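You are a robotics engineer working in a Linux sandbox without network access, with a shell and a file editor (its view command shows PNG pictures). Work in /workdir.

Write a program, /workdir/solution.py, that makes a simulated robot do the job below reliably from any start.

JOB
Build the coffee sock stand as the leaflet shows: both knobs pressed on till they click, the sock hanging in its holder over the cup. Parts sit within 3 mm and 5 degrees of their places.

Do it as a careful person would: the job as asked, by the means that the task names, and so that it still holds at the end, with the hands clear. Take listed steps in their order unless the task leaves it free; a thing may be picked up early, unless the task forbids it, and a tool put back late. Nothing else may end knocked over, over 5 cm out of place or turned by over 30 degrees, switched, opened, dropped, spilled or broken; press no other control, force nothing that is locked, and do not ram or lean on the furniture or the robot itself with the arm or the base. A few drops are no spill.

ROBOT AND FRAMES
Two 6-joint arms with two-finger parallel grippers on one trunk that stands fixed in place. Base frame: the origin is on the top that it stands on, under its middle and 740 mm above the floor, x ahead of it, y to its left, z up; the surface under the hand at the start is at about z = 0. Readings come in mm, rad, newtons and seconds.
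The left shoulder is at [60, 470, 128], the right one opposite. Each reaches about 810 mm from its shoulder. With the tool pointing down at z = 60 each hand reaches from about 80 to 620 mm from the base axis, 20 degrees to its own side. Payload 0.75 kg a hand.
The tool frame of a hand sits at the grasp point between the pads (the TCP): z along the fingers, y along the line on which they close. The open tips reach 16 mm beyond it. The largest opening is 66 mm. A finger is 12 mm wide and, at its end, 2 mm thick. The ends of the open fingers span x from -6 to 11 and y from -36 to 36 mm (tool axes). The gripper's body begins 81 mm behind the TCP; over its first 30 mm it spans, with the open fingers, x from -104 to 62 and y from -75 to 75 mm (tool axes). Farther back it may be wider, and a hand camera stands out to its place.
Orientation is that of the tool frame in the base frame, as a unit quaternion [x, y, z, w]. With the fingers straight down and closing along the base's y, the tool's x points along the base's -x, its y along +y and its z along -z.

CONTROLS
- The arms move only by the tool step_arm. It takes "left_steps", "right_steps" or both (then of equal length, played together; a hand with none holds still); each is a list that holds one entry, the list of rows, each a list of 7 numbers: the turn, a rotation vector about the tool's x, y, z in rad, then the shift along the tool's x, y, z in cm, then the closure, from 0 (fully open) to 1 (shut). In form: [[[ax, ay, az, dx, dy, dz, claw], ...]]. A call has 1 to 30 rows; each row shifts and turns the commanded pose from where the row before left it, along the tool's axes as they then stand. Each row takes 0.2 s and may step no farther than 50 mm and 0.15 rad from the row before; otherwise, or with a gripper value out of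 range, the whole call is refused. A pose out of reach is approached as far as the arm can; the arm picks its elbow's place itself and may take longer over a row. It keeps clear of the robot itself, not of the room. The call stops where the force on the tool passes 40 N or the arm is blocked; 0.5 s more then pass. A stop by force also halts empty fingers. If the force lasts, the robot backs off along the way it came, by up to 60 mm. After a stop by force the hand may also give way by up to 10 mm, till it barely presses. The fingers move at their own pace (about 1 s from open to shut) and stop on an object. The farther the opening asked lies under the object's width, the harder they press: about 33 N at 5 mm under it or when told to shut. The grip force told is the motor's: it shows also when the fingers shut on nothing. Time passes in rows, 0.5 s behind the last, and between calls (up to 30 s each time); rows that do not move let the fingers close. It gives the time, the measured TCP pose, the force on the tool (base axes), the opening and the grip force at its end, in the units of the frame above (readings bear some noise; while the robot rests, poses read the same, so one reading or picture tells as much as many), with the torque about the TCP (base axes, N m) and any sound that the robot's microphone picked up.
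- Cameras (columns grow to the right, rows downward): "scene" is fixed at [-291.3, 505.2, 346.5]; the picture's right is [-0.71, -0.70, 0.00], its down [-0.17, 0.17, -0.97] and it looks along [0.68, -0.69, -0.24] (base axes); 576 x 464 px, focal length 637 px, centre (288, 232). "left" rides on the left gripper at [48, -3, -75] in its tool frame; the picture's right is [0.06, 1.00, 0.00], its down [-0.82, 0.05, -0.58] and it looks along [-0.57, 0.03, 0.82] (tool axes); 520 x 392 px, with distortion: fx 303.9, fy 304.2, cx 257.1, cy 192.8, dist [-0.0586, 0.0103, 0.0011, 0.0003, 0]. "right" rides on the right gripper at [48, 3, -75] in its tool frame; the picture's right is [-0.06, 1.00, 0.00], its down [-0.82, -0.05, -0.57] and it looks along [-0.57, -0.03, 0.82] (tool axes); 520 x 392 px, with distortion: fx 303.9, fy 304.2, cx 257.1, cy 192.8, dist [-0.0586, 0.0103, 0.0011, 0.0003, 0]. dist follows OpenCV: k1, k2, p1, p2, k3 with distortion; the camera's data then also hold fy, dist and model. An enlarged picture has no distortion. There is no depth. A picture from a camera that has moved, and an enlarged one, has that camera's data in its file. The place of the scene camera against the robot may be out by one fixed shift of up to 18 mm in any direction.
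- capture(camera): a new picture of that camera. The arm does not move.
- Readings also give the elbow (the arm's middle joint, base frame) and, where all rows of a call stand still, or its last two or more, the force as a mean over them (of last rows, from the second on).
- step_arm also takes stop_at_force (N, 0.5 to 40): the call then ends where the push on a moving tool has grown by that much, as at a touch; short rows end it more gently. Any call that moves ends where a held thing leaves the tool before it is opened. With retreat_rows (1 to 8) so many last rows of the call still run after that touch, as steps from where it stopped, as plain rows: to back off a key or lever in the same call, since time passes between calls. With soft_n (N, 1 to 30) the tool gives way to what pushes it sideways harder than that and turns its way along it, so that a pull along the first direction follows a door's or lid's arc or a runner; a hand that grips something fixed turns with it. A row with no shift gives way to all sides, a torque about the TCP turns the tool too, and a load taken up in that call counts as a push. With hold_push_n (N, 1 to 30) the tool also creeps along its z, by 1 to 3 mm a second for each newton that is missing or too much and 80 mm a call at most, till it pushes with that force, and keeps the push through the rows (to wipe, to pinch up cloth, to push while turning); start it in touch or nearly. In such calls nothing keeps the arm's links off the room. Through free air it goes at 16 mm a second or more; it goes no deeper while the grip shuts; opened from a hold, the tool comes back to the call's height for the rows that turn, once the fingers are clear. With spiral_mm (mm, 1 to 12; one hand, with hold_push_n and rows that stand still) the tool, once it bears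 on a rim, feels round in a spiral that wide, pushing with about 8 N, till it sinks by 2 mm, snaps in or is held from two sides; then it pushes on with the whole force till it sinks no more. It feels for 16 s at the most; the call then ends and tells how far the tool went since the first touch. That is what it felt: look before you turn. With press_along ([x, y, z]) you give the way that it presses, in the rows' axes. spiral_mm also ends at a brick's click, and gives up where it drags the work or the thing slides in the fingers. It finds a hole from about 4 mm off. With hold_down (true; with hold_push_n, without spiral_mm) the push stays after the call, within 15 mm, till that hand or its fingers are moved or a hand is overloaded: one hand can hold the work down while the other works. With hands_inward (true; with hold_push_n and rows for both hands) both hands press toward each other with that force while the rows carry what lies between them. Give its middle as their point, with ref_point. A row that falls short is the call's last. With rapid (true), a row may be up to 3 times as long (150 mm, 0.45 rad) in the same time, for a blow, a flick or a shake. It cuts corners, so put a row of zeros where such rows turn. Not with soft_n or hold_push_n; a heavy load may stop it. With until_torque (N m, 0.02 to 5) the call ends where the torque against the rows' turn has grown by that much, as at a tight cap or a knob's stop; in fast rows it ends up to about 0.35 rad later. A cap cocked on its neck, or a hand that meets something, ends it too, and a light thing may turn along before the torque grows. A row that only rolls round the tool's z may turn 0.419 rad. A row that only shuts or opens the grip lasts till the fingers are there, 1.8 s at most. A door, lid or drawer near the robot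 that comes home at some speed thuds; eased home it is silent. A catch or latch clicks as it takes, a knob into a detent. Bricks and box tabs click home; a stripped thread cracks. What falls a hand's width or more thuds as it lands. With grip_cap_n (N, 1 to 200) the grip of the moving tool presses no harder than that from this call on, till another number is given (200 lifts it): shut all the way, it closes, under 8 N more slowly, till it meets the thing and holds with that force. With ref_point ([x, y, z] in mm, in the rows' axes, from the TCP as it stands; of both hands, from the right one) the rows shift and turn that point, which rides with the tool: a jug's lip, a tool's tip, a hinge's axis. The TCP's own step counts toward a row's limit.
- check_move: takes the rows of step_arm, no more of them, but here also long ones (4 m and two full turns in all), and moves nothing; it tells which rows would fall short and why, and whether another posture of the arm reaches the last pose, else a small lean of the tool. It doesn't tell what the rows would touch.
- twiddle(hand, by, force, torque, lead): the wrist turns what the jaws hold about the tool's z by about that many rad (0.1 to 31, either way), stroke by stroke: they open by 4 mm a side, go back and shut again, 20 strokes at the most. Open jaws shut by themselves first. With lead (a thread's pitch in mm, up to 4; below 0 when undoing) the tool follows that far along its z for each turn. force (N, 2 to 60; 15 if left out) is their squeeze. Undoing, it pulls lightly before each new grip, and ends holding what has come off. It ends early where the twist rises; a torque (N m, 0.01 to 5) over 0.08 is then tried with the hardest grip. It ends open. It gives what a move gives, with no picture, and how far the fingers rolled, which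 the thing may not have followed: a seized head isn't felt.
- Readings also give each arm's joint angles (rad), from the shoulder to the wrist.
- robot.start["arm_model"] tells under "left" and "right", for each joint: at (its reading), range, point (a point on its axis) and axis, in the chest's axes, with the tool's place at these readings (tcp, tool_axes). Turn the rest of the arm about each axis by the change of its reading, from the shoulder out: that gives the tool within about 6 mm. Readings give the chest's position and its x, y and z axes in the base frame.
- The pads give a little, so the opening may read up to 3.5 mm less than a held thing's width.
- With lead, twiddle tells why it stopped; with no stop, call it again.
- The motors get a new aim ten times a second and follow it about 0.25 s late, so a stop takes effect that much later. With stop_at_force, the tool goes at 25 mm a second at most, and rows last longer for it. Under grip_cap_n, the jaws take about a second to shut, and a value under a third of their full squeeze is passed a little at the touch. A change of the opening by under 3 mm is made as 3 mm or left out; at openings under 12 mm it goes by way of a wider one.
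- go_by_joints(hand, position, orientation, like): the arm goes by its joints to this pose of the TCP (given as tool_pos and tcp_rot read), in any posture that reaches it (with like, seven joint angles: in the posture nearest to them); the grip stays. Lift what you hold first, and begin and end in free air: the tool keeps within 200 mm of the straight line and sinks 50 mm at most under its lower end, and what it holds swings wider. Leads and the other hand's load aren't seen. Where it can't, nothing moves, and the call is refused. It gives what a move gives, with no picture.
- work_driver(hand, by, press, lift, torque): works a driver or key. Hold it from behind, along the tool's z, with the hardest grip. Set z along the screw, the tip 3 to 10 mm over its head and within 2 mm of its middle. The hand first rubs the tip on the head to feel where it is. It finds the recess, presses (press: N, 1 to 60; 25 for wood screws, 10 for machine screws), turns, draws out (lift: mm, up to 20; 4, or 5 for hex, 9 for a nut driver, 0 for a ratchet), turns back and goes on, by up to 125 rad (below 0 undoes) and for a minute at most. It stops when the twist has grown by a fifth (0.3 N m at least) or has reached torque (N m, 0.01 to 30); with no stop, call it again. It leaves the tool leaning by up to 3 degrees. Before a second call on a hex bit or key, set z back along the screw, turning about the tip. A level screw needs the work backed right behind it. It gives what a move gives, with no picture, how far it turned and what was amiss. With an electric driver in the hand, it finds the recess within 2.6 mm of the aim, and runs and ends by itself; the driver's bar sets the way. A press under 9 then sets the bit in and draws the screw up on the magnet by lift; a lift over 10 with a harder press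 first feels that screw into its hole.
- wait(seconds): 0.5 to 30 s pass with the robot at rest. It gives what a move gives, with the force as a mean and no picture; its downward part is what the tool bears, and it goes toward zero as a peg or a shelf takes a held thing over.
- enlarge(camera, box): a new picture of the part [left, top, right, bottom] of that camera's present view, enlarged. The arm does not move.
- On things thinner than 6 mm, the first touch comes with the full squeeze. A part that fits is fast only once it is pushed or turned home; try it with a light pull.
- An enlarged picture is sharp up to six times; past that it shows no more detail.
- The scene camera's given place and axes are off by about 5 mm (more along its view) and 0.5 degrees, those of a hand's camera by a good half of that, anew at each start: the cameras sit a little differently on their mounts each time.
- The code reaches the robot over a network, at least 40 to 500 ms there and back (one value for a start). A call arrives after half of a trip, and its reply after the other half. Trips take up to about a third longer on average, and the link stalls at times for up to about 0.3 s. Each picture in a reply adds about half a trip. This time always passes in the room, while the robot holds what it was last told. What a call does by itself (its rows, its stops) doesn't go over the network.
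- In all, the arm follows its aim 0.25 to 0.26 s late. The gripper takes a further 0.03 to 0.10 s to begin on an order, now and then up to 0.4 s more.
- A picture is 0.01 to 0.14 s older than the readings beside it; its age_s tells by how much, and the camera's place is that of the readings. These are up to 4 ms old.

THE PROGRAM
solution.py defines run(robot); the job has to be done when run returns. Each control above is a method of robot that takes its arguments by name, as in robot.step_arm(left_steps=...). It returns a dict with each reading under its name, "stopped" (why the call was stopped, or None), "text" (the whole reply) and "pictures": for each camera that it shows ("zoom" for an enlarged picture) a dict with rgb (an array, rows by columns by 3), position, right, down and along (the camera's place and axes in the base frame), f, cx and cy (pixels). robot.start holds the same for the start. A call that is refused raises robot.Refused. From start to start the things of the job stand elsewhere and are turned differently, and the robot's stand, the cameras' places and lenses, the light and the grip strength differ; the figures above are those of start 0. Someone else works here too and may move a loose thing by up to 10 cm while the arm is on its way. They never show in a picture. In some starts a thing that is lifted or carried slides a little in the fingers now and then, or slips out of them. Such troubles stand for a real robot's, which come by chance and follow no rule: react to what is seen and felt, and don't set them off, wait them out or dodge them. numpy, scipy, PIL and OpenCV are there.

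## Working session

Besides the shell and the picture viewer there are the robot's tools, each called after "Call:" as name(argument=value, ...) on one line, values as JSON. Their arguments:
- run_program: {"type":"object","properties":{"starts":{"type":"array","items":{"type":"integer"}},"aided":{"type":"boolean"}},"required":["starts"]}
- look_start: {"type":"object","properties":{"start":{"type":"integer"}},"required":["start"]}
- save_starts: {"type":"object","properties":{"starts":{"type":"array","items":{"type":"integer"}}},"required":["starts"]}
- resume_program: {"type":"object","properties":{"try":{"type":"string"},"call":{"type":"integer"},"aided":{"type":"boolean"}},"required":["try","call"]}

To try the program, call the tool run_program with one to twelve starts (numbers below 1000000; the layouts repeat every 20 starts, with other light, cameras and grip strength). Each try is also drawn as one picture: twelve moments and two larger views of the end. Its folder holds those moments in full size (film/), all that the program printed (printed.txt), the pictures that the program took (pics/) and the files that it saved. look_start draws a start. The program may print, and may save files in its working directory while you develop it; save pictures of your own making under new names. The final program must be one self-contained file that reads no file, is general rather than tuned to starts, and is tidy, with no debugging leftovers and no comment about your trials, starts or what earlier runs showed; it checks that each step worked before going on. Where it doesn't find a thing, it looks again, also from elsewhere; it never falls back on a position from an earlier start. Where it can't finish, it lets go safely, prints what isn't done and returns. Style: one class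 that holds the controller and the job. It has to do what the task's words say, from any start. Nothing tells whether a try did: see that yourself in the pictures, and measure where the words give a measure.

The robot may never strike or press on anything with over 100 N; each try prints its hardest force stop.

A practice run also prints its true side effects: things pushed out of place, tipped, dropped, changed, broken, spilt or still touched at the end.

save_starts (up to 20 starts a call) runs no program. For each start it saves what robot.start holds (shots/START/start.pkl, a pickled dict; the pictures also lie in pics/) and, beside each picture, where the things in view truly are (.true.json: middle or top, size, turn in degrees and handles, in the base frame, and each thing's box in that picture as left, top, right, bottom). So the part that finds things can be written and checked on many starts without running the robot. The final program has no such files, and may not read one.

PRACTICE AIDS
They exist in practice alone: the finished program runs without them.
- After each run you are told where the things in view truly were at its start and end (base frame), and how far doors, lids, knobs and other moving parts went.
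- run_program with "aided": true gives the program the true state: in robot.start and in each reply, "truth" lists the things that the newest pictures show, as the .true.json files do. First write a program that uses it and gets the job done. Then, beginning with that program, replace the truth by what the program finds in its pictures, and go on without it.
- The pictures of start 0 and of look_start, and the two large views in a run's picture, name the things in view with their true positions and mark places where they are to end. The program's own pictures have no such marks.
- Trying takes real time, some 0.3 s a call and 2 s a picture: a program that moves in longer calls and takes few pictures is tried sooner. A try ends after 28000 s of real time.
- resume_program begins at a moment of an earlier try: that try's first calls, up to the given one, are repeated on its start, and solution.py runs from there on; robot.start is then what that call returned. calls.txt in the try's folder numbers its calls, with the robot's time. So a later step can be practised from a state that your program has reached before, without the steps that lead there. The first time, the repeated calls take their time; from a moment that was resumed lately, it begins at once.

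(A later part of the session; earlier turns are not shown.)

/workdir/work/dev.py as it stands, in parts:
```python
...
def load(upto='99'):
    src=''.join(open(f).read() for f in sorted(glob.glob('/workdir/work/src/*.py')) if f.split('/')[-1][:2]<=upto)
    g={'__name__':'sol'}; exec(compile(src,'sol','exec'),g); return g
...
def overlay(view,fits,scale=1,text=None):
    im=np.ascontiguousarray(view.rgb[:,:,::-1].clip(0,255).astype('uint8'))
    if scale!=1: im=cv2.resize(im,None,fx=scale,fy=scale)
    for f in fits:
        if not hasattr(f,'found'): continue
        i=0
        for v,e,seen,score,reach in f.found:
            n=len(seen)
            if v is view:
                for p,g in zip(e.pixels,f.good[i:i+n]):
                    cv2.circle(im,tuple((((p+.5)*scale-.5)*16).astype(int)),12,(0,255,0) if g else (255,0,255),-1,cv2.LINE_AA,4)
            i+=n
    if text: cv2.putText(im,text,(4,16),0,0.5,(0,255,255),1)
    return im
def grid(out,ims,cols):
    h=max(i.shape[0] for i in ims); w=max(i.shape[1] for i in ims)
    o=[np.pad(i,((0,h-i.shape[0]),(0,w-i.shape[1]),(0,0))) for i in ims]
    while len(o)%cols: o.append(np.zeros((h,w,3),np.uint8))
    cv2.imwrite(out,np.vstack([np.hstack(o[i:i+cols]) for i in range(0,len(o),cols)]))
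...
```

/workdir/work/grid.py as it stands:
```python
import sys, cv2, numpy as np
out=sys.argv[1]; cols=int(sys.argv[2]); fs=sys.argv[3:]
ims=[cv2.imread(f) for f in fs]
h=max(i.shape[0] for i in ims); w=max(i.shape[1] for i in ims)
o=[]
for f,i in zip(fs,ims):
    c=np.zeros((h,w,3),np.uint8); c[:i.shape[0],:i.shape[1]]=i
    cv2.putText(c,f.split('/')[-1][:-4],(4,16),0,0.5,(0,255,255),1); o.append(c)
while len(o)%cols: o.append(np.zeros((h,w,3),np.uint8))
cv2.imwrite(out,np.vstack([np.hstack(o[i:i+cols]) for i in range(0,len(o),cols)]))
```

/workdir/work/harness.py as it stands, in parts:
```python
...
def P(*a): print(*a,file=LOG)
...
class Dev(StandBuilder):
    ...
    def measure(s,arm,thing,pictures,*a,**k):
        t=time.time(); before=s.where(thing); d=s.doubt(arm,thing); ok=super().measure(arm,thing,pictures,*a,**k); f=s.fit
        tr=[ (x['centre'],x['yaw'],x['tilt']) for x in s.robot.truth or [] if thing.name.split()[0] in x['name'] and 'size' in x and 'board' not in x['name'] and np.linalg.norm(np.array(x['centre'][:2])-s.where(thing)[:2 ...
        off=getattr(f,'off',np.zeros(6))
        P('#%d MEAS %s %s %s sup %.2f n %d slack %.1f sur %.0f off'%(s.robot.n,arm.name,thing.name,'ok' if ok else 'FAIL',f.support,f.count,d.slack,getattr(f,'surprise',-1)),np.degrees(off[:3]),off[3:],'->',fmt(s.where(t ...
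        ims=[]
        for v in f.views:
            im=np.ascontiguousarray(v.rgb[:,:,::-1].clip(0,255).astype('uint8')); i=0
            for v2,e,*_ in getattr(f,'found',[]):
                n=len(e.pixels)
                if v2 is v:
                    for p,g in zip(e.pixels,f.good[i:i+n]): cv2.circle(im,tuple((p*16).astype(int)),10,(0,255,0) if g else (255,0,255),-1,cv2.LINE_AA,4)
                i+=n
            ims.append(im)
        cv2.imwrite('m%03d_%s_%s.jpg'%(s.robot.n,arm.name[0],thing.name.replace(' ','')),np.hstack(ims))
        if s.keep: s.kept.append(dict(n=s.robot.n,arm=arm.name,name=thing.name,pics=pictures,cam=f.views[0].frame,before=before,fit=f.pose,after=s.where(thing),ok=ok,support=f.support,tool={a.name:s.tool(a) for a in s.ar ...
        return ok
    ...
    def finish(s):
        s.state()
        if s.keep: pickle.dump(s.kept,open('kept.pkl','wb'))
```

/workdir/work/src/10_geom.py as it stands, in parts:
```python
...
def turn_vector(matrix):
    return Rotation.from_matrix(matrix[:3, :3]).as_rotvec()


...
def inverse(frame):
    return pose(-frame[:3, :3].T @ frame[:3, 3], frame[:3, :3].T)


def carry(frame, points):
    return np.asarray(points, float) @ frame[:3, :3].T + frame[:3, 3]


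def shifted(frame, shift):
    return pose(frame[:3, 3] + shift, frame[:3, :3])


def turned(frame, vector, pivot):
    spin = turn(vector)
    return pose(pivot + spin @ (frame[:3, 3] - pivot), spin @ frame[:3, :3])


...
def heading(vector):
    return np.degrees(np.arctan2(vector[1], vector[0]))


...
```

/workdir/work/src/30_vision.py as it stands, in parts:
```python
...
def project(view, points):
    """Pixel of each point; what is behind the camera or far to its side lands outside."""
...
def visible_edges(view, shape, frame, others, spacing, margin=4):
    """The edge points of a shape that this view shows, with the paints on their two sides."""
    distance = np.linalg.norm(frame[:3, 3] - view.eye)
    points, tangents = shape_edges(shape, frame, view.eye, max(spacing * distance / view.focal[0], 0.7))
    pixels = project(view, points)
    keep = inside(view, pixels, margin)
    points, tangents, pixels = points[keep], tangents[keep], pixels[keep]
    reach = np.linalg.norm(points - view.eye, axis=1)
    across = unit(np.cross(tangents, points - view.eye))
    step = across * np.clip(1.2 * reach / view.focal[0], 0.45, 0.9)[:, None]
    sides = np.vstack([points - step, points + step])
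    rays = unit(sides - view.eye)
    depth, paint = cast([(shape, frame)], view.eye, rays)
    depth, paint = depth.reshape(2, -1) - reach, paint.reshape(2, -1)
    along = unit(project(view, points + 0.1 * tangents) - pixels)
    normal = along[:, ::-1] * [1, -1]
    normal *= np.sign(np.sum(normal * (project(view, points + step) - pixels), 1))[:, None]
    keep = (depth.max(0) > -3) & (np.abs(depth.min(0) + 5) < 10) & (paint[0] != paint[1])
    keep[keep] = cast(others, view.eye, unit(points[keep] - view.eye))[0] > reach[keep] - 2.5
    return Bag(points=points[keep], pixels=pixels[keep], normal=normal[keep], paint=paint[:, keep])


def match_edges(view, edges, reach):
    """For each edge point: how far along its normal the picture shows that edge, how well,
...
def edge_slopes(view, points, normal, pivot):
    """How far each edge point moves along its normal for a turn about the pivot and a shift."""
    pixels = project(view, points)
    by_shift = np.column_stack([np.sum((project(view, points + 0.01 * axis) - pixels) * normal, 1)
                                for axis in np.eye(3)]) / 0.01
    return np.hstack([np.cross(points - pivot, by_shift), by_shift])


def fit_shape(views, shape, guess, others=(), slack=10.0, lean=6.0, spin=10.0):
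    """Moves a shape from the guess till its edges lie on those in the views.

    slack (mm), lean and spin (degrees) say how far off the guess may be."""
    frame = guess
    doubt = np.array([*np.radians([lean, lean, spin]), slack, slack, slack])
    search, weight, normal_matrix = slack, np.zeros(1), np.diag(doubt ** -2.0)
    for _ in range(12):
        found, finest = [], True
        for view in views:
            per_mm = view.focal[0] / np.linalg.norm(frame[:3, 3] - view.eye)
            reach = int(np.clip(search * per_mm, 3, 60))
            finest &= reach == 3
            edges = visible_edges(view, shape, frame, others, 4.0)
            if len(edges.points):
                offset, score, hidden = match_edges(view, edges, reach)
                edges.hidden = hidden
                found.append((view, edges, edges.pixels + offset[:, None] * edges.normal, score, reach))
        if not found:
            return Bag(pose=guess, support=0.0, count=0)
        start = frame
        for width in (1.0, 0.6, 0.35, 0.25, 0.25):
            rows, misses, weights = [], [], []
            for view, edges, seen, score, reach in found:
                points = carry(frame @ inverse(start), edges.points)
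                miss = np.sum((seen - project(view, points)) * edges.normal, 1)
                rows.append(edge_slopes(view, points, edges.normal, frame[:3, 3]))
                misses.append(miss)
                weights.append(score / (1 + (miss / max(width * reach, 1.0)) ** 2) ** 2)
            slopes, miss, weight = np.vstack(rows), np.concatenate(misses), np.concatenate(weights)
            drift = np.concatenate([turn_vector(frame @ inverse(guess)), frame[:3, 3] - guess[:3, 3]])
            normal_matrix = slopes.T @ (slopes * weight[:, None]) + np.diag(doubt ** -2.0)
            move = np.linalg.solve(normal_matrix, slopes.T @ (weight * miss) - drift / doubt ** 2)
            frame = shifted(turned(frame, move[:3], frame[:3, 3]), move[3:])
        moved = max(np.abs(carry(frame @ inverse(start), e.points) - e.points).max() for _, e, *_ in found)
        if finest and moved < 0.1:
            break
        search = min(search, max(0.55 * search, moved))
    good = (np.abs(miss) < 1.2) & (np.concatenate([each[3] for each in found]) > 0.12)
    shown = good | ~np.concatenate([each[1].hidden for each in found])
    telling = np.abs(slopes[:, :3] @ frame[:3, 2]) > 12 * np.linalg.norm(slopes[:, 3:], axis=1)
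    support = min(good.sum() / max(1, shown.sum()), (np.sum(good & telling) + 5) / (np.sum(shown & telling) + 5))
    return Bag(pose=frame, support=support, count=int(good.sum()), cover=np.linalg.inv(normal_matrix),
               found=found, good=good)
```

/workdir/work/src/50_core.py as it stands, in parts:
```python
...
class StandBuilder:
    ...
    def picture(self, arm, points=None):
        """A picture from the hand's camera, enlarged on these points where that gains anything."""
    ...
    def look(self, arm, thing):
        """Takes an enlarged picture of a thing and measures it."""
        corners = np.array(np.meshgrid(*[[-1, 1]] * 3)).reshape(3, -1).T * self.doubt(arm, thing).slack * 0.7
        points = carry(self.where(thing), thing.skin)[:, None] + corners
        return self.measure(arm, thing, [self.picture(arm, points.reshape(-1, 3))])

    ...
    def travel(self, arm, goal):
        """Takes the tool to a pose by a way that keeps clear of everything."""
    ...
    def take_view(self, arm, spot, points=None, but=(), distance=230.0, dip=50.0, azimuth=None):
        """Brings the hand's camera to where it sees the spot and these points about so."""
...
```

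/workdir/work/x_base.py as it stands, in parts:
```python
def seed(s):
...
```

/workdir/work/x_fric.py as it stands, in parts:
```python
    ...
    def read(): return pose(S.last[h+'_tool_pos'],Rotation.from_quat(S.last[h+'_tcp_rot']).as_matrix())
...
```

View /workdir/work/g.png

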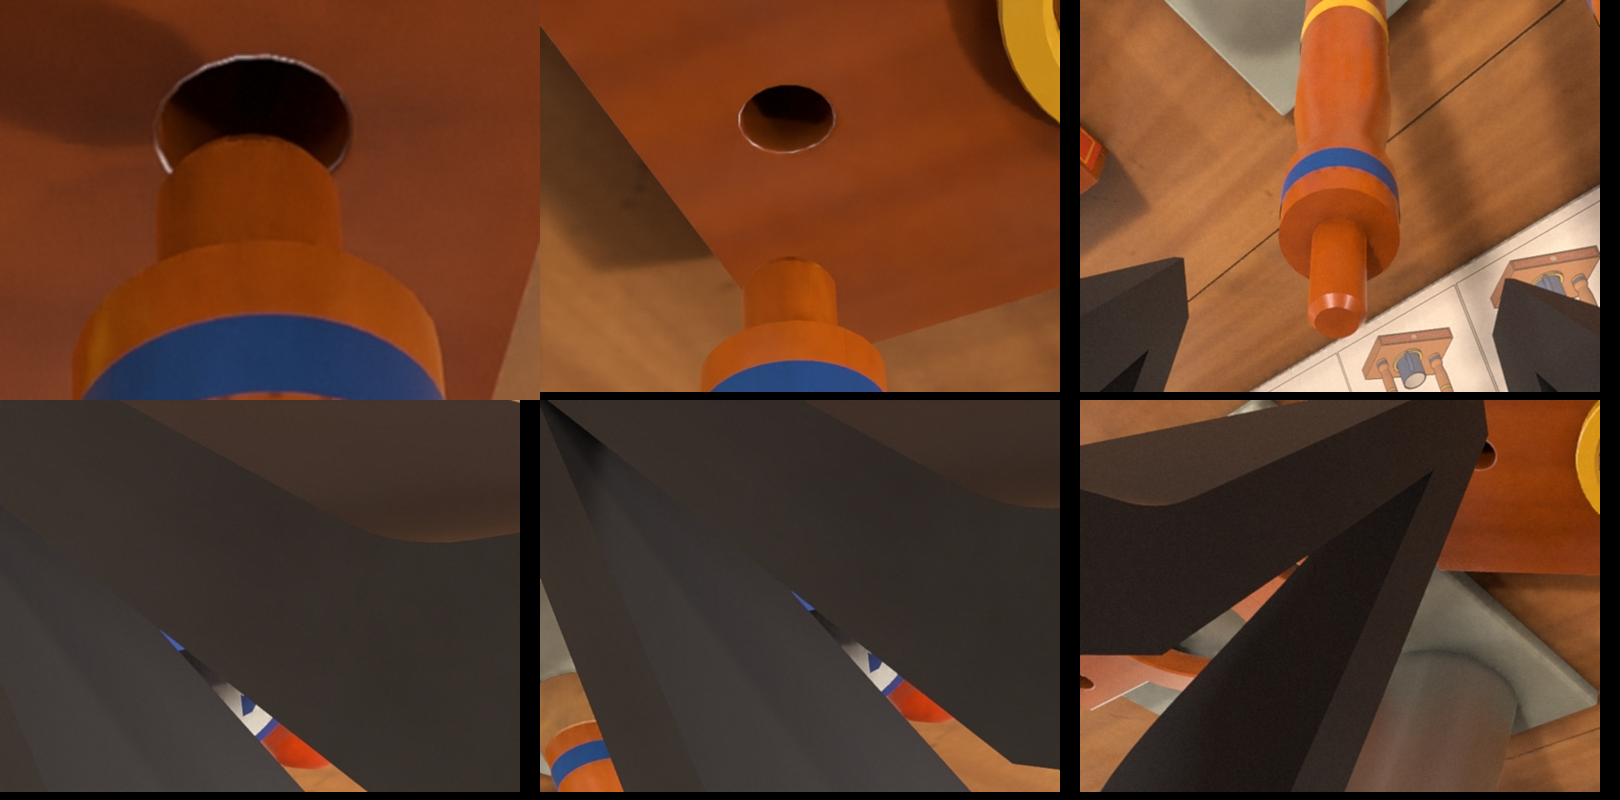

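```bash
cd /workdir/work; python - <<'EOF'
s=open('src/30_vision.py').read()
a=s.index('def fit_shape')
new='''def fit_shape(views, shape, guess, others=(), slack=10.0, lean=6.0, spin=10.0):
    """Moves a shape from the guess till its edges lie on those in the views.

    slack (mm), lean and spin (degrees) say how far off the guess may be. A seventh unknown
    lets the outline be a little fatter or thinner than the model's."""
    frame, fat, search = guess, 0.0, slack
    prior = np.array([*np.radians([lean, lean, spin]), slack, slack, slack, 0.1]) ** -2.0
    for _ in range(12):
        found, finest = [], True
        for view in views:
            edges = visible_edges(view, shape, frame, others, 4.0)
            if len(edges.points):
                edges.view, edges.per_mm = view, view.focal[0] / np.linalg.norm(frame[:3, 3] - view.eye)
                edges.grain = max(1.0, 0.3 * edges.per_mm)
                edges.reach = int(np.clip(search * edges.per_mm, 3 * edges.grain, 60))
                finest &= edges.reach <= 3 * edges.grain
                offset, edges.score, edges.hidden = match_edges(view, edges, edges.reach)
                edges.seen = edges.pixels + offset[:, None] * edges.normal
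                found.append(edges)
        if not found:
            return Bag(pose=guess, support=0.0, count=0, found=found)
        start = frame
        for width in (1.0, 0.6, 0.35, 0.25, 0.25):
            for e in found:
                points = carry(frame @ inverse(start), e.points)
                outward = e.per_mm * np.diff((e.paint == NONE).astype(float), axis=0)[0]
                e.slopes = np.column_stack([edge_slopes(e.view, points, e.normal, frame[:3, 3]), outward]) / e.grain
                e.miss = (np.sum((e.seen - project(e.view, points)) * e.normal, 1) - fat * outward) / e.grain
                e.weight = e.score / (1 + (e.miss / max(width * e.reach / e.grain, 1.0)) ** 2) ** 2
            slopes, miss, weight = (np.concatenate([vars(e)[key] for e in found]) for key in ("slopes", "miss", "weight"))
            drift = np.array([*turn_vector(frame @ inverse(guess)), *(frame[:3, 3] - guess[:3, 3]), fat])
            normal_matrix = slopes.T @ (slopes * weight[:, None]) + np.diag(prior)
            move = np.linalg.solve(normal_matrix, slopes.T @ (weight * miss) - drift * prior)
            frame, fat = shifted(turned(frame, move[:3], frame[:3, 3]), move[3:6]), fat + move[6]
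        moved = max(np.abs(carry(frame @ inverse(start), e.points) - e.points).max() for e in found)
        if finest and moved < 0.1:
            break
        search = min(search, max(0.55 * search, moved))
    good = (np.abs(miss) < 1.2) & (np.concatenate([e.score for e in found]) > 0.12)
    shown = good | ~np.concatenate([e.hidden for e in found])
    telling = np.abs(slopes[:, :3] @ frame[:3, 2]) > 12 * np.linalg.norm(slopes[:, 3:6], axis=1)
    support = min(good.sum() / max(1, shown.sum()), (np.sum(good & telling) + 5) / (np.sum(shown & telling) + 5))
    return Bag(pose=frame, support=support, count=int(good.sum()), cover=np.linalg.inv(normal_matrix)[:6, :6],
               found=found, good=good, fat=fat)


'''
s=s[:a]+new
s=s.replace("max(spacing * distance / view.focal[0], 0.7))","max(spacing * distance / view.focal[0], 1.0))")
open('src/30_vision.py','w').write(s)
h=open('harness.py').read()
h=h.replace("""            for v2,e,*_ in getattr(f,'found',[]):
                n=len(e.pixels)
                if v2 is v:""","""            for e in getattr(f,'found',[]):
                n=len(e.pixels)
                if e.view is v:""")
h=h.replace("s.kept.append(dict(n=s.robot.n,","s.kept.append(dict(read={a.name:a.read for a in s.arms},n=s.robot.n,")
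open('harness.py','w').write(h)
d=open('dev.py').read()
d=d.replace("""        for v,e,seen,score,reach in f.found:
            n=len(seen)
            if v is view:""","""        for e in f.found:
            n=len(e.seen)
            if e.view is view:""")
open('dev.py','w').write(d)
EOF
cat > x_cal.py <<'EOF'
def run(robot):
    s=Dev(robot)
    try:
        seed(s)
        for a,things in ((s.left,[s.posts[0],s.knobs[0],s.cup,s.base]),(s.right,[s.holder,s.sock,s.base])):
            for t in things:
                pts=carry(t.pose,t.skin); c=(pts.min(0)+pts.max(0))/2; az0=heading(c-a.shoulder)
                for daz,dip in ((-70,35),(-35,60),(0,25),(10,75),(35,45),(70,30),(100,55)):
                    try: s.take_view(a,c,pts[::7],but=[t],distance=230 if t.name in('post','base') else 190,dip=dip,azimuth=az0+daz)
                    except Trouble as e: P(e); continue
                    s.look(a,t)
                    if t.name=='post':
                        for z in (25,175):
                            q=carry(t.pose,(0,0,z))+32*np.vstack([np.eye(3),-np.eye(3)])
                            s.measure(a,t,[s.kept[-1]['pics'][0],s.picture(a,q)])
            s.travel(a,a.rest)
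    except Exception: P(traceback.format_exc()); print(traceback.format_exc())
    s.finish()
EOF
cat src/*.py harness.py x_base.py x_cal.py > ../solution.py
```

```text
(no output)
```

Call:
run_program(starts=[3], aided=true)

```text
start 3: the program ran to its end; ended at 266 s after 149 calls; force stops 0; side effects: none; picture: runs/015_start3/film.png
truly, at the start (base frame, mm): sock stand base middle [370.0, -61.0, 18.0], turned 157.0 degrees; turned post middle [405.0, 237.0, 121.0], turned -95.0 degrees; turned post middle [399.0, 162.0, 121.0], turned -95.0 degrees; sock holder middle [295.0, -300.0, 26.0], turned -90.0 degrees; coffee sock middle [410.0, -289.0, 71.0], turned -90.0 degrees; little enamel cup middle [278.0, 119.0, 39.0], turned -124.0 degrees; post knob middle [281.0, 256.0, 24.0], turned -95.0 degrees; post knob middle [312.0, 211.0, 24.0], turned -159.0 degrees; post board middle [341.0, 186.0, 15.0], turned -95.0 degrees; sock board middle [350.0, -300.0, 55.0], turned -90.0 degrees; sock stand leaflet middle [642.0, 42.0, 133.0], turned -84.0 degrees
truly, at the end (base frame, mm): sock stand base middle [370.0, -61.0, 18.0], turned 157.0 degrees; turned post middle [405.0, 237.0, 121.0], turned -95.0 degrees; turned post middle [399.0, 162.0, 121.0], turned -95.0 degrees; sock holder middle [295.0, -300.0, 26.0], turned -90.0 degrees; coffee sock middle [410.0, -289.0, 71.0], turned -90.0 degrees; little enamel cup middle [278.0, 119.0, 39.0], turned -124.0 degrees; post knob middle [281.0, 256.0, 24.0], turned -95.0 degrees; post knob middle [312.0, 211.0, 24.0], turned -159.0 degrees; sock board middle [350.0, -300.0, 55.0], turned -90.0 degrees; post board middle [341.0, 186.0, 15.0], turned -95.0 degrees
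truly, parts that move: brown mailer lid turns from 90 (shut) to 0 (open) degrees: -0 at the start, -0 to -0 on the way, -0 at the end; brown mailer left lid wing turns from 90 (shut) to 0 (open) degrees: 0 at the start, 0 to 0 on the way, 0 at the end
```

```bash
cd /workdir; ls runs | tail -1; grep -v '^  #' runs/015_start3/log.txt | cut -c1-170 | awk 'NR>24' | cut -d'[' -f1-3
```

```text
015_start3
    base (367.1 -63.8 -0.5) yaw 156.7 tilt 0.2
    post (404.1 253.3 31.7) yaw -97.1 tilt 0.2
    post (398.0 158.4 29.5) yaw -94.4 tilt 0.2
    knob (281.0 254.4 10.0) yaw -95.3 tilt 0.1
    knob (311.6 204.8 9.7) yaw -157.2 tilt 0.1
    cup (287.2 133.8 9.2) yaw -122.9 tilt 0.3
    holder (295.0 -300.0 20.0) yaw -90.0 tilt 0.0
    sock (406.0 -249.7 110.9) yaw -91.8 tilt 0.1
#32 MEAS left post ok sup 0.78 n 234 slack 13.7 sur 40 off [-0.1  0.1 -7.9] [  0.5 -23.1  -2.7] -> (406.7 243.2 33.1) yaw -104.0 tilt 0.1 
#33 MEAS left post ok sup 0.73 n 437 slack 4.3 sur 9 off [ 0.6 -0.  -1.7] [-0.8 -3.2 -4.6] -> (404.9 241.9 33.2) yaw -104.2 tilt 0.2 
#34 MEAS left post ok sup 0.63 n 364 slack 3.5 sur 10 off [-0.7  0.1  0. ] [-0.3 -2.5 -1.8] -> (405.2 242.3 33.0) yaw -104.8 tilt 0.0 
#36 MEAS left post ok sup 0.57 n 205 slack 10.0 sur 4 off [-0.4 -0.  -0.3] [ 0.3 -5.   1.4] -> (405.2 242.2 33.3) yaw -104.5 tilt 0.1 
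#37 MEAS left post ok sup 0.59 n 451 slack 4.1 sur 5 off [ 0.4  0.2 -5.4] [ 0.1 -0.5 -1.8] -> (405.3 242.6 33.2) yaw -104.6 tilt 0.1 
#38 MEAS left post ok sup 0.58 n 361 slack 3.7 sur 2 off [-0.2 -0.1  0. ] [ 0.2 -0.2  0.2] -> (405.3 242.5 33.2) yaw -104.7 tilt 0.1 
#40 MEAS left post ok sup 0.84 n 265 slack 8.6 sur 10 off [ 0.2 -0.1 -0.6] [ 2.  -4.6 -0.1] -> (405.4 242.3 33.3) yaw -104.5 tilt 0.0 
#41 MEAS left post ok sup 0.83 n 508 slack 3.1 sur 8 off [ 0.5  0.6 -0.5] [ 1.4 -0.9 -2. ] -> (405.4 242.6 33.2) yaw -104.5 tilt 0.0 
#42 MEAS left post ok sup 0.79 n 482 slack 2.8 sur 3 off [-0.1 -0.2  1.2] [ 1.7 -1.1 -1.4] -> (405.7 242.5 33.2) yaw -104.4 tilt 0.0 
#44 MEAS left post ok sup 0.57 n 228 slack 9.5 sur 5 off [ 0.1 -0.1 -0.2] [-0.6 -1.8  1.9] -> (405.7 242.4 33.3) yaw -104.4 tilt 0.1 
#45 MEAS left post ok sup 0.60 n 511 slack 4.1 sur 3 off [0.2 0.  0. ] [-0.5  0.3  1.5] -> (405.8 242.4 33.3) yaw -104.4 tilt 0.1 
#46 MEAS left post ok sup 0.59 n 442 slack 3.7 sur 1 off [ 0.1 -0.   0. ] [-0.2  0.1  1.4] -> (405.9 242.4 33.4) yaw -104.4 tilt 0.1 
#48 MEAS left post ok sup 0.82 n 273 slack 8.5 sur 3 off [-0.1  0.  -0.4] [ 0.1 -3.  -0.7] -> (405.7 242.4 33.4) yaw -104.4 tilt 0.1 
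#49 MEAS left post ok sup 0.81 n 509 slack 3.3 sur 3 off [ 0.1  0.2 -1.5] [ 0.2  0.2 -0.8] -> (405.7 242.5 33.3) yaw -104.5 tilt 0.1 
#50 MEAS left post ok sup 0.79 n 475 slack 3.0 sur 5 off [-0.  -0.3  1.4] [ 0.5 -0.2 -0. ] -> (405.7 242.4 33.3) yaw -104.4 tilt 0.1 
#52 MEAS left post ok sup 0.87 n 275 slack 8.2 sur 21 off [ -0.2   0.4 -12. ] [-0.6 -2.5 -1.9] -> (406.0 242.5 33.4) yaw -107.0 tilt 0.1 
#53 MEAS left post ok sup 0.79 n 479 slack 2.9 sur 3 off [-0.1  0.1 -0.2] [ 0.1 -0.2 -0.5] -> (406.9 242.2 33.4) yaw -107.3 tilt 0.1 
#54 MEAS left post ok sup 0.81 n 481 slack 2.7 sur 8 off [ 0.3 -0.4 -0. ] [ 0.5  0.4 -0.1] -> (406.8 242.3 33.3) yaw -107.3 tilt 0.1 
#56 MEAS left post ok sup 0.76 n 296 slack 8.9 sur 12 off [ 0.4  0.1 -0. ] [-1.7 -3.4  1.8] -> (407.0 242.2 33.3) yaw -107.4 tilt 0.2 
#57 MEAS left post ok sup 0.75 n 614 slack 3.5 sur 4 off [ 0.2 -0.  -3.4] [-0.4 -0.9  2.4] -> (407.1 242.3 33.4) yaw -107.8 tilt 0.2 
#58 MEAS left post ok sup 0.78 n 534 slack 3.2 sur 10 off [ 0.4 -0.1  0. ] [-0.6 -1.3  3.4] -> (407.2 242.2 33.4) yaw -107.7 tilt 0.2 
#61 MEAS left knob FAIL sup 0.49 n 48 slack 10.0 sur 73 off [  5.5  -2.7 -53.5] [-2.5  4.5 -4. ] -> (286.0 253.4 9.5) yaw -95.5 tilt 0.1 
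#63 MEAS left knob FAIL sup 0.18 n 17 slack 10.0 sur -1 off [0. 0. 0.] [0. 0. 0.] -> (286.0 253.4 9.5) yaw -95.5 tilt 0.1 
#65 MEAS left knob ok sup 0.62 n 87 slack 10.3 sur 7 off [-1.3  1.5 -1. ] [ 2.9 -2.8  0.4] -> (286.4 252.9 9.6) yaw -96.0 tilt 0.3 
#67 MEAS left knob ok sup 0.59 n 38 slack 7.6 sur 47 off [ -3.    2.9 -14.5] [ 3.1  5.8 -4.1] -> (286.5 256.1 8.8) yaw -107.8 tilt 0.6 
#69 MEAS left knob ok sup 0.77 n 107 slack 6.8 sur 9 off [ 0.8 -0.7  0.4] [-2.1  2.2  4.1] -> (286.2 256.1 9.0) yaw -107.4 tilt 0.5 
#71 MEAS left knob ok sup 0.79 n 112 slack 6.9 sur 10 off [ 0.5 -0.6  1. ] [-3.1  2.5  3.1] -> (286.0 255.9 9.2) yaw -107.1 tilt 0.5 
#73 MEAS left knob ok sup 0.75 n 103 slack 6.6 sur 4 off [-0.7  0.6  0.8] [-1.2  1.8  1. ] -> (285.8 256.0 9.2) yaw -107.0 tilt 0.5 
#76 MEAS left cup FAIL sup 0.29 n 315 slack 7.1 sur -1 off [0. 0. 0.] [0. 0. 0.] -> (291.2 136.4 8.4) yaw -123.3 tilt 0.1 
#78 MEAS left cup FAIL sup 0.39 n 353 slack 7.7 sur -1 off [0. 0. 0.] [0. 0. 0.] -> (291.2 136.4 8.4) yaw -123.3 tilt 0.1 
#80 MEAS left cup FAIL sup 0.25 n 329 slack 7.3 sur -1 off [0. 0. 0.] [0. 0. 0.] -> (291.2 136.4 8.4) yaw -123.3 tilt 0.1 
#82 MEAS left cup ok sup 0.83 n 295 slack 7.8 sur 20 off [-0.1  0.3 -1.8] [-0.2 -0.1  3.4] -> (291.5 135.5 8.8) yaw -123.7 tilt 0.2 
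#84 MEAS left cup FAIL sup 0.34 n 378 slack 6.7 sur -1 off [0. 0. 0.] [0. 0. 0.] -> (291.5 135.5 8.8) yaw -123.7 tilt 0.2 
#86 MEAS left cup FAIL sup 0.40 n 383 slack 7.1 sur -1 off [0. 0. 0.] [0. 0. 0.] -> (291.5 135.5 8.8) yaw -123.7 tilt 0.2 
#88 MEAS left cup ok sup 0.78 n 318 slack 7.4 sur 11 off [-0.6  0.3 -0.7] [-1.  -0.2  2.4] -> (291.5 135.5 8.9) yaw -123.9 tilt 0.2 
#91 MEAS left base ok sup 0.53 n 231 slack 7.8 sur 8 off [-0.1 -0.4  1.1] [4.2 1.7 1.1] -> (368.9 -61.8 -0.7) yaw 156.3 tilt 0.5 
#93 MEAS left base ok sup 0.84 n 355 slack 7.8 sur 35 off [ 1.7 -0.9  0.9] [3.8 3.6 0.6] -> (369.0 -62.1 -0.6) yaw 156.3 tilt 0.3 
#95 MEAS left base ok sup 0.56 n 324 slack 7.1 sur 20 off [-0.  -0.1  1.1] [6.7 0.  2.5] -> (369.6 -62.1 -0.2) yaw 156.4 tilt 0.3 
#97 MEAS left base ok sup 0.78 n 339 slack 7.9 sur 13 off [ 1.3 -0.7  0.4] [2.8 3.4 0.3] -> (369.7 -62.1 -0.2) yaw 156.4 tilt 0.3 
#99 MEAS left base ok sup 0.54 n 324 slack 6.8 sur 5 off [-0.4 -0.1  0.5] [1.8 1.  0.1] -> (369.8 -62.0 -0.3) yaw 156.4 tilt 0.2 
#101 MEAS left base ok sup 0.46 n 212 slack 7.3 sur 11 off [-0.2 -0.9  0.2] [2.9 2.  0.3] -> (369.9 -61.7 -0.3) yaw 156.4 tilt 0.2 
#103 MEAS left base ok sup 0.63 n 291 slack 7.4 sur 4 off [-0.2 -0.3  0.3] [ 1.4  1.1 -0.2] -> (369.9 -61.5 -0.3) yaw 156.4 tilt 0.2 
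#106 MEAS right holder ok sup 0.92 n 315 slack 26.6 sur 3 off [ 0.5 -0.8 -0.7] [-3.1  2.6 -0.6] -> (291.2 -298.2 19.7) yaw -90.7 tilt 0.3 
#108 MEAS right holder ok sup 0.81 n 356 slack 8.6 sur 2 off [-0.6 -0.4 -0.2] [ 1.5 -2.3 -0.4] -> (291.5 -298.8 19.6) yaw -90.9 tilt 0.3 
#110 MEAS right holder ok sup 0.65 n 301 slack 7.4 sur 6 off [0.2 0.7 0. ] [ 0.1 -1.8  0.1] -> (292.1 -299.7 19.5) yaw -90.6 tilt 0.3 
#112 MEAS right holder ok sup 0.57 n 369 slack 7.0 sur 2 off [ 0.  -0.5  0. ] [ 0.4 -0.3 -0.7] -> (291.9 -299.8 19.4) yaw -90.6 tilt 0.3 
#114 MEAS right holder ok sup 0.48 n 329 slack 6.5 sur 12 off [0.7 0.7 0.3] [-0.4 -0.8  0.2] -> (291.6 -300.1 19.1) yaw -90.5 tilt 0.1 
#116 MEAS right holder FAIL sup 0.45 n 316 slack 7.0 sur -1 off [0. 0. 0.] [0. 0. 0.] -> (291.6 -300.1 19.1) yaw -90.5 tilt 0.1 
#118 MEAS right holder ok sup 0.81 n 346 slack 7.2 sur 14 off [-0.4  1.  -0. ] [ 0.8 -0.7  0.6] -> (292.0 -300.0 19.0) yaw -90.5 tilt 0.0 
#121 MEAS right sock ok sup 0.56 n 259 slack 9.3 sur 20 off [0.3 0.4 0.6] [-5.  -5.5  0.9] -> (408.3 -253.3 111.5) yaw -91.7 tilt 0.2 
#123 MEAS right sock FAIL sup 0.35 n 259 slack 6.7 sur -1 off [0. 0. 0.] [0. 0. 0.] -> (408.3 -253.3 111.5) yaw -91.7 tilt 0.2 
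#125 MEAS right sock ok sup 0.59 n 192 slack 6.9 sur 22 off [-0.1  0.6 -1.4] [-5.5 -6.  -3.3] -> (407.8 -255.0 111.0) yaw -92.0 tilt 0.3 
#127 MEAS right sock ok sup 0.66 n 253 slack 6.4 sur 18 off [-1.3  0.5  1.1] [-0.5 -3.1  1.9] -> (408.4 -255.0 111.1) yaw -91.7 tilt 0.3 
#129 MEAS right sock ok sup 0.46 n 246 slack 5.5 sur 14 off [0.5 0.1 0.2] [-0.1 -2.7  1.7] -> (408.2 -255.4 111.1) yaw -91.6 tilt 0.2 
#131 MEAS right sock ok sup 0.47 n 235 slack 5.9 sur 18 off [-0.2  0.2  0.5] [ 0.1 -5.6 -1.2] -> (408.3 -255.9 110.9) yaw -91.5 tilt 0.1 
#133 MEAS right sock ok sup 0.80 n 321 slack 6.2 sur 9 off [ 0.1 -0.1  0.8] [ 1.8 -0.5  2.6] -> (408.5 -255.8 111.0) yaw -91.4 tilt 0.1 
#136 MEAS right base ok sup 0.61 n 309 slack 7.4 sur 9 off [ 0.8  0.1 -0.3] [ 2.9  2.1 -1.8] -> (369.6 -62.0 0.9) yaw 156.4 tilt 0.2 
#138 MEAS right base ok sup 0.80 n 341 slack 7.5 sur 9 off [-0.3  0.5  0.1] [ 0.1  1.6 -0.9] -> (369.6 -62.0 0.8) yaw 156.4 tilt 0.3 
#140 MEAS right base FAIL sup 0.33 n 169 slack 7.2 sur -1 off [0. 0. 0.] [0. 0. 0.] -> (369.6 -62.0 0.8) yaw 156.4 tilt 0.3 
#142 MEAS right base ok sup 0.88 n 454 slack 8.7 sur 46 off [-1.6 -0.1 -0.1] [ 0.8  0.2 -2. ] -> (370.0 -62.3 0.8) yaw 156.4 tilt 0.4 
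#144 MEAS right base ok sup 0.51 n 309 slack 6.7 sur 7 off [ 0.4 -0.2 -0. ] [ 0.5  3.2 -2.5] -> (370.0 -62.3 0.7) yaw 156.4 tilt 0.3 
#146 MEAS right base ok sup 0.47 n 297 slack 7.6 sur 3 off [-0.3 -0.1 -0.1] [-1.3  0.9 -2.2] -> (370.0 -62.3 0.7) yaw 156.4 tilt 0.3 
#148 MEAS right base ok sup 0.72 n 282 slack 6.7 sur 6 off [0.5 0.2 0.1] [-1.8  2.8 -2.6] -> (370.0 -62.3 0.6) yaw 156.4 tilt 0.3 
left offset [ 0.7  0.1 -0.2 -2.4 -0.7 -1.2] wob [-0. -0. -0. -0. -0.  0.] sh 
right offset [-0.3 -0.1  0.1 -0.5  1.7 -0.8] wob [-0. -0. -0. -0.  0.  0.] sh 
    base (370.0 -62.3 0.6) yaw 156.4 tilt 0.3
    post (408.4 240.5 33.3) yaw -107.5 tilt 0.4
    post (402.7 158.9 29.3) yaw -94.9 tilt 0.1
    knob (286.7 256.1 9.1) yaw -107.1 tilt 0.5
    knob (317.0 205.4 9.5) yaw -157.2 tilt 0.1
    cup (291.9 136.0 8.9) yaw -123.8 tilt 0.1
    holder (293.5 -299.6 18.9) yaw -90.6 tilt 0.2
    sock (408.5 -257.3 110.9) yaw -91.4 tilt 0.1
```

```bash
cd /workdir/runs/015_start3; python /workdir/work/grid.py /workdir/work/g.png 4 m036_l_post.jpg m044_l_post.jpg m061_l_knob.jpg m069_l_knob.jpg m076_l_cup.jpg m080_l_cup.jpg m101_l_base.jpg m140_r_base.jpg m116_r_holder.jpg m114_r_holder.jpg m123_r_sock.jpg m129_r_sock.jpg
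```

```text
(no output)
```

View /workdir/work/g.png

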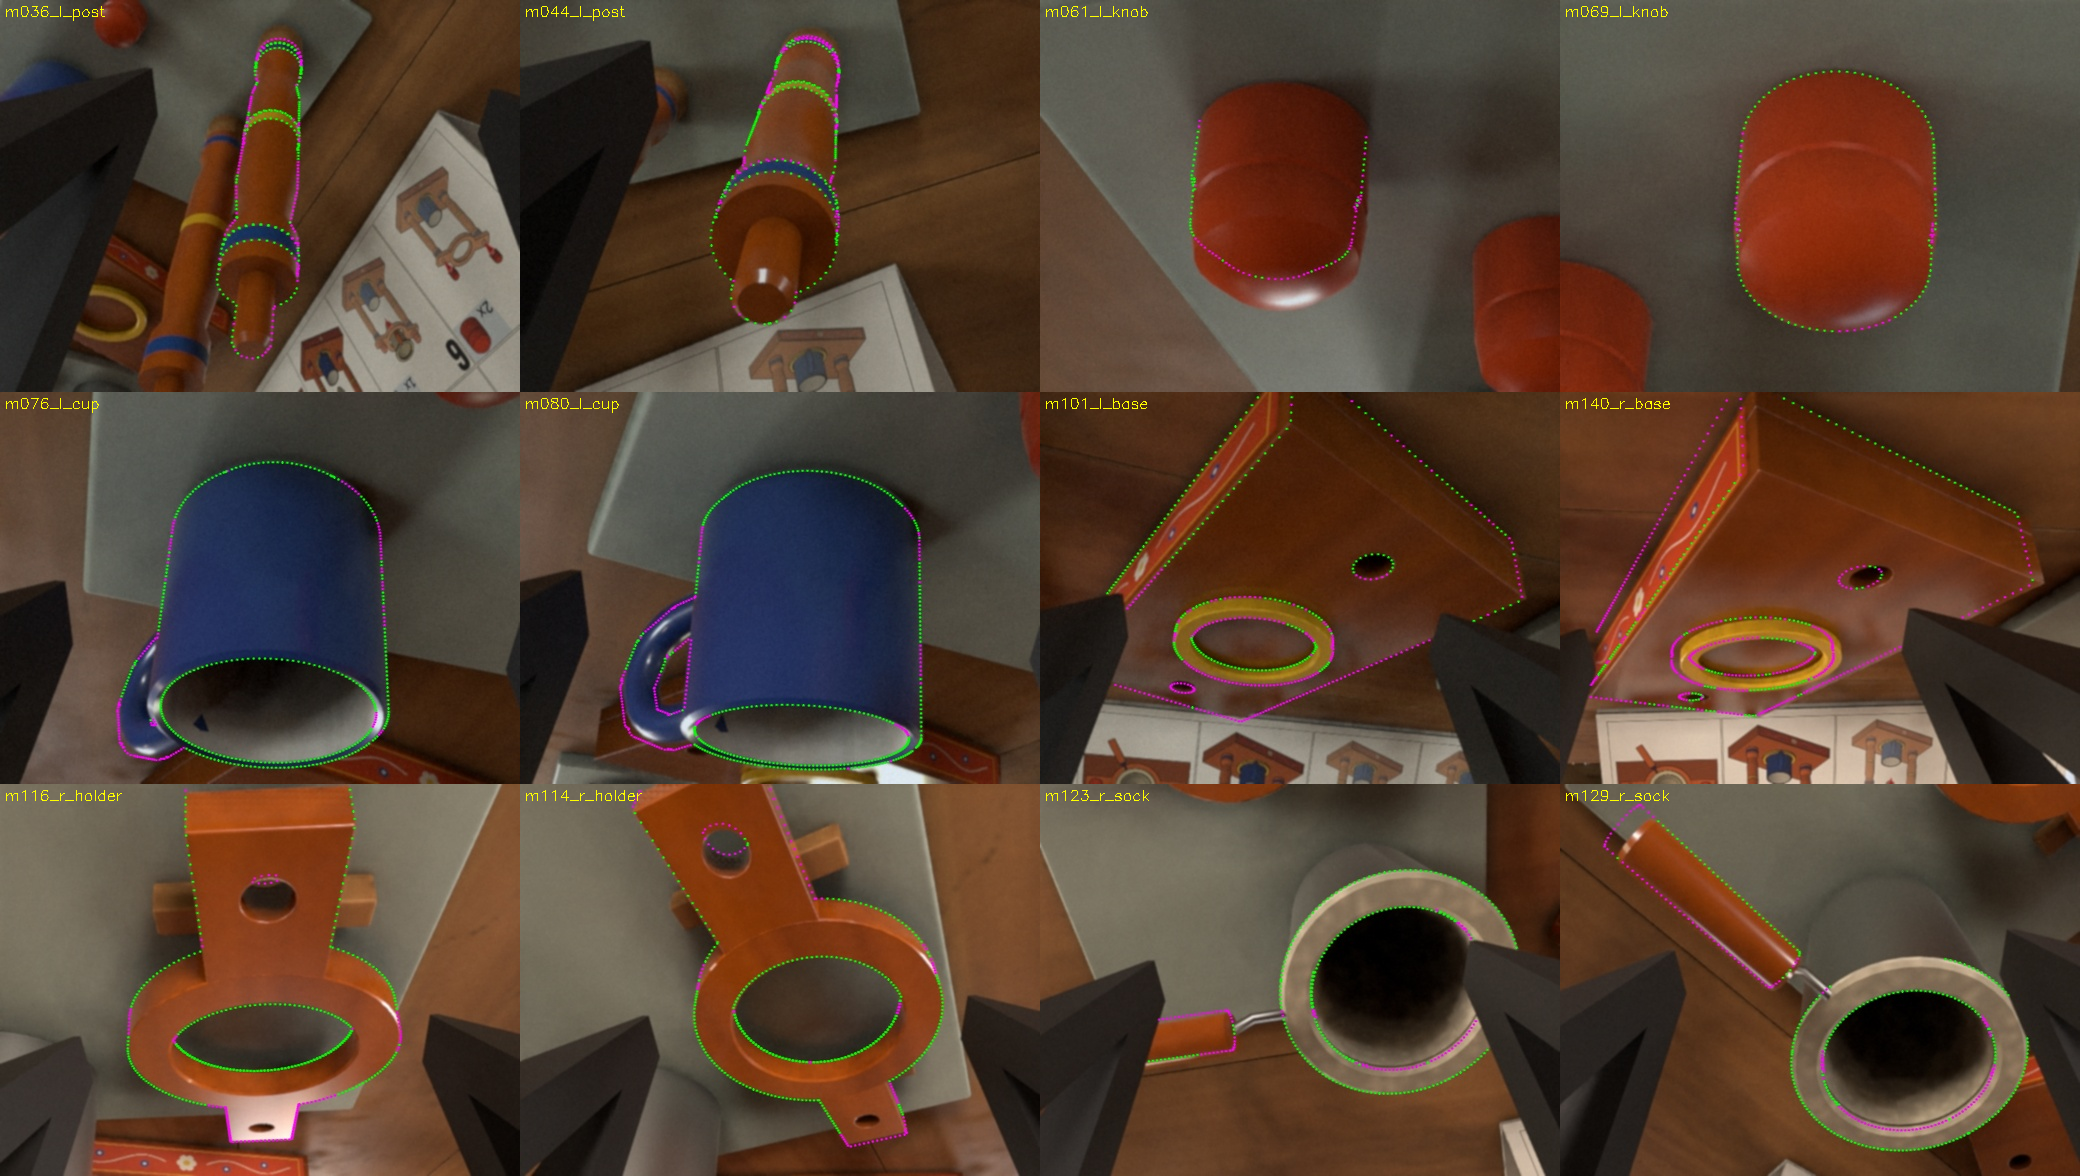

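```bash
cd /workdir/work; cat > t11.py <<'EOF'
from dev import *
K=pickle.load(open('/workdir/runs/015_start3/kept.pkl','rb'))
def pic(n,name,i=-1): return (255*([k for k in K if k['n']==n and k['name']==name][0]['pics'][i]['rgb'][::-1,::-1,::-1]/255.)**0.7).astype('uint8')
ims=[pic(65,'knob'),pic(67,'knob'),pic(84,'cup'),pic(86,'cup'),pic(125,'sock'),pic(131,'sock'),pic(112,'holder'),pic(42,'post')]
grid('g.png',ims,4)
EOF
python t11.py
```

```text
(no output)
```

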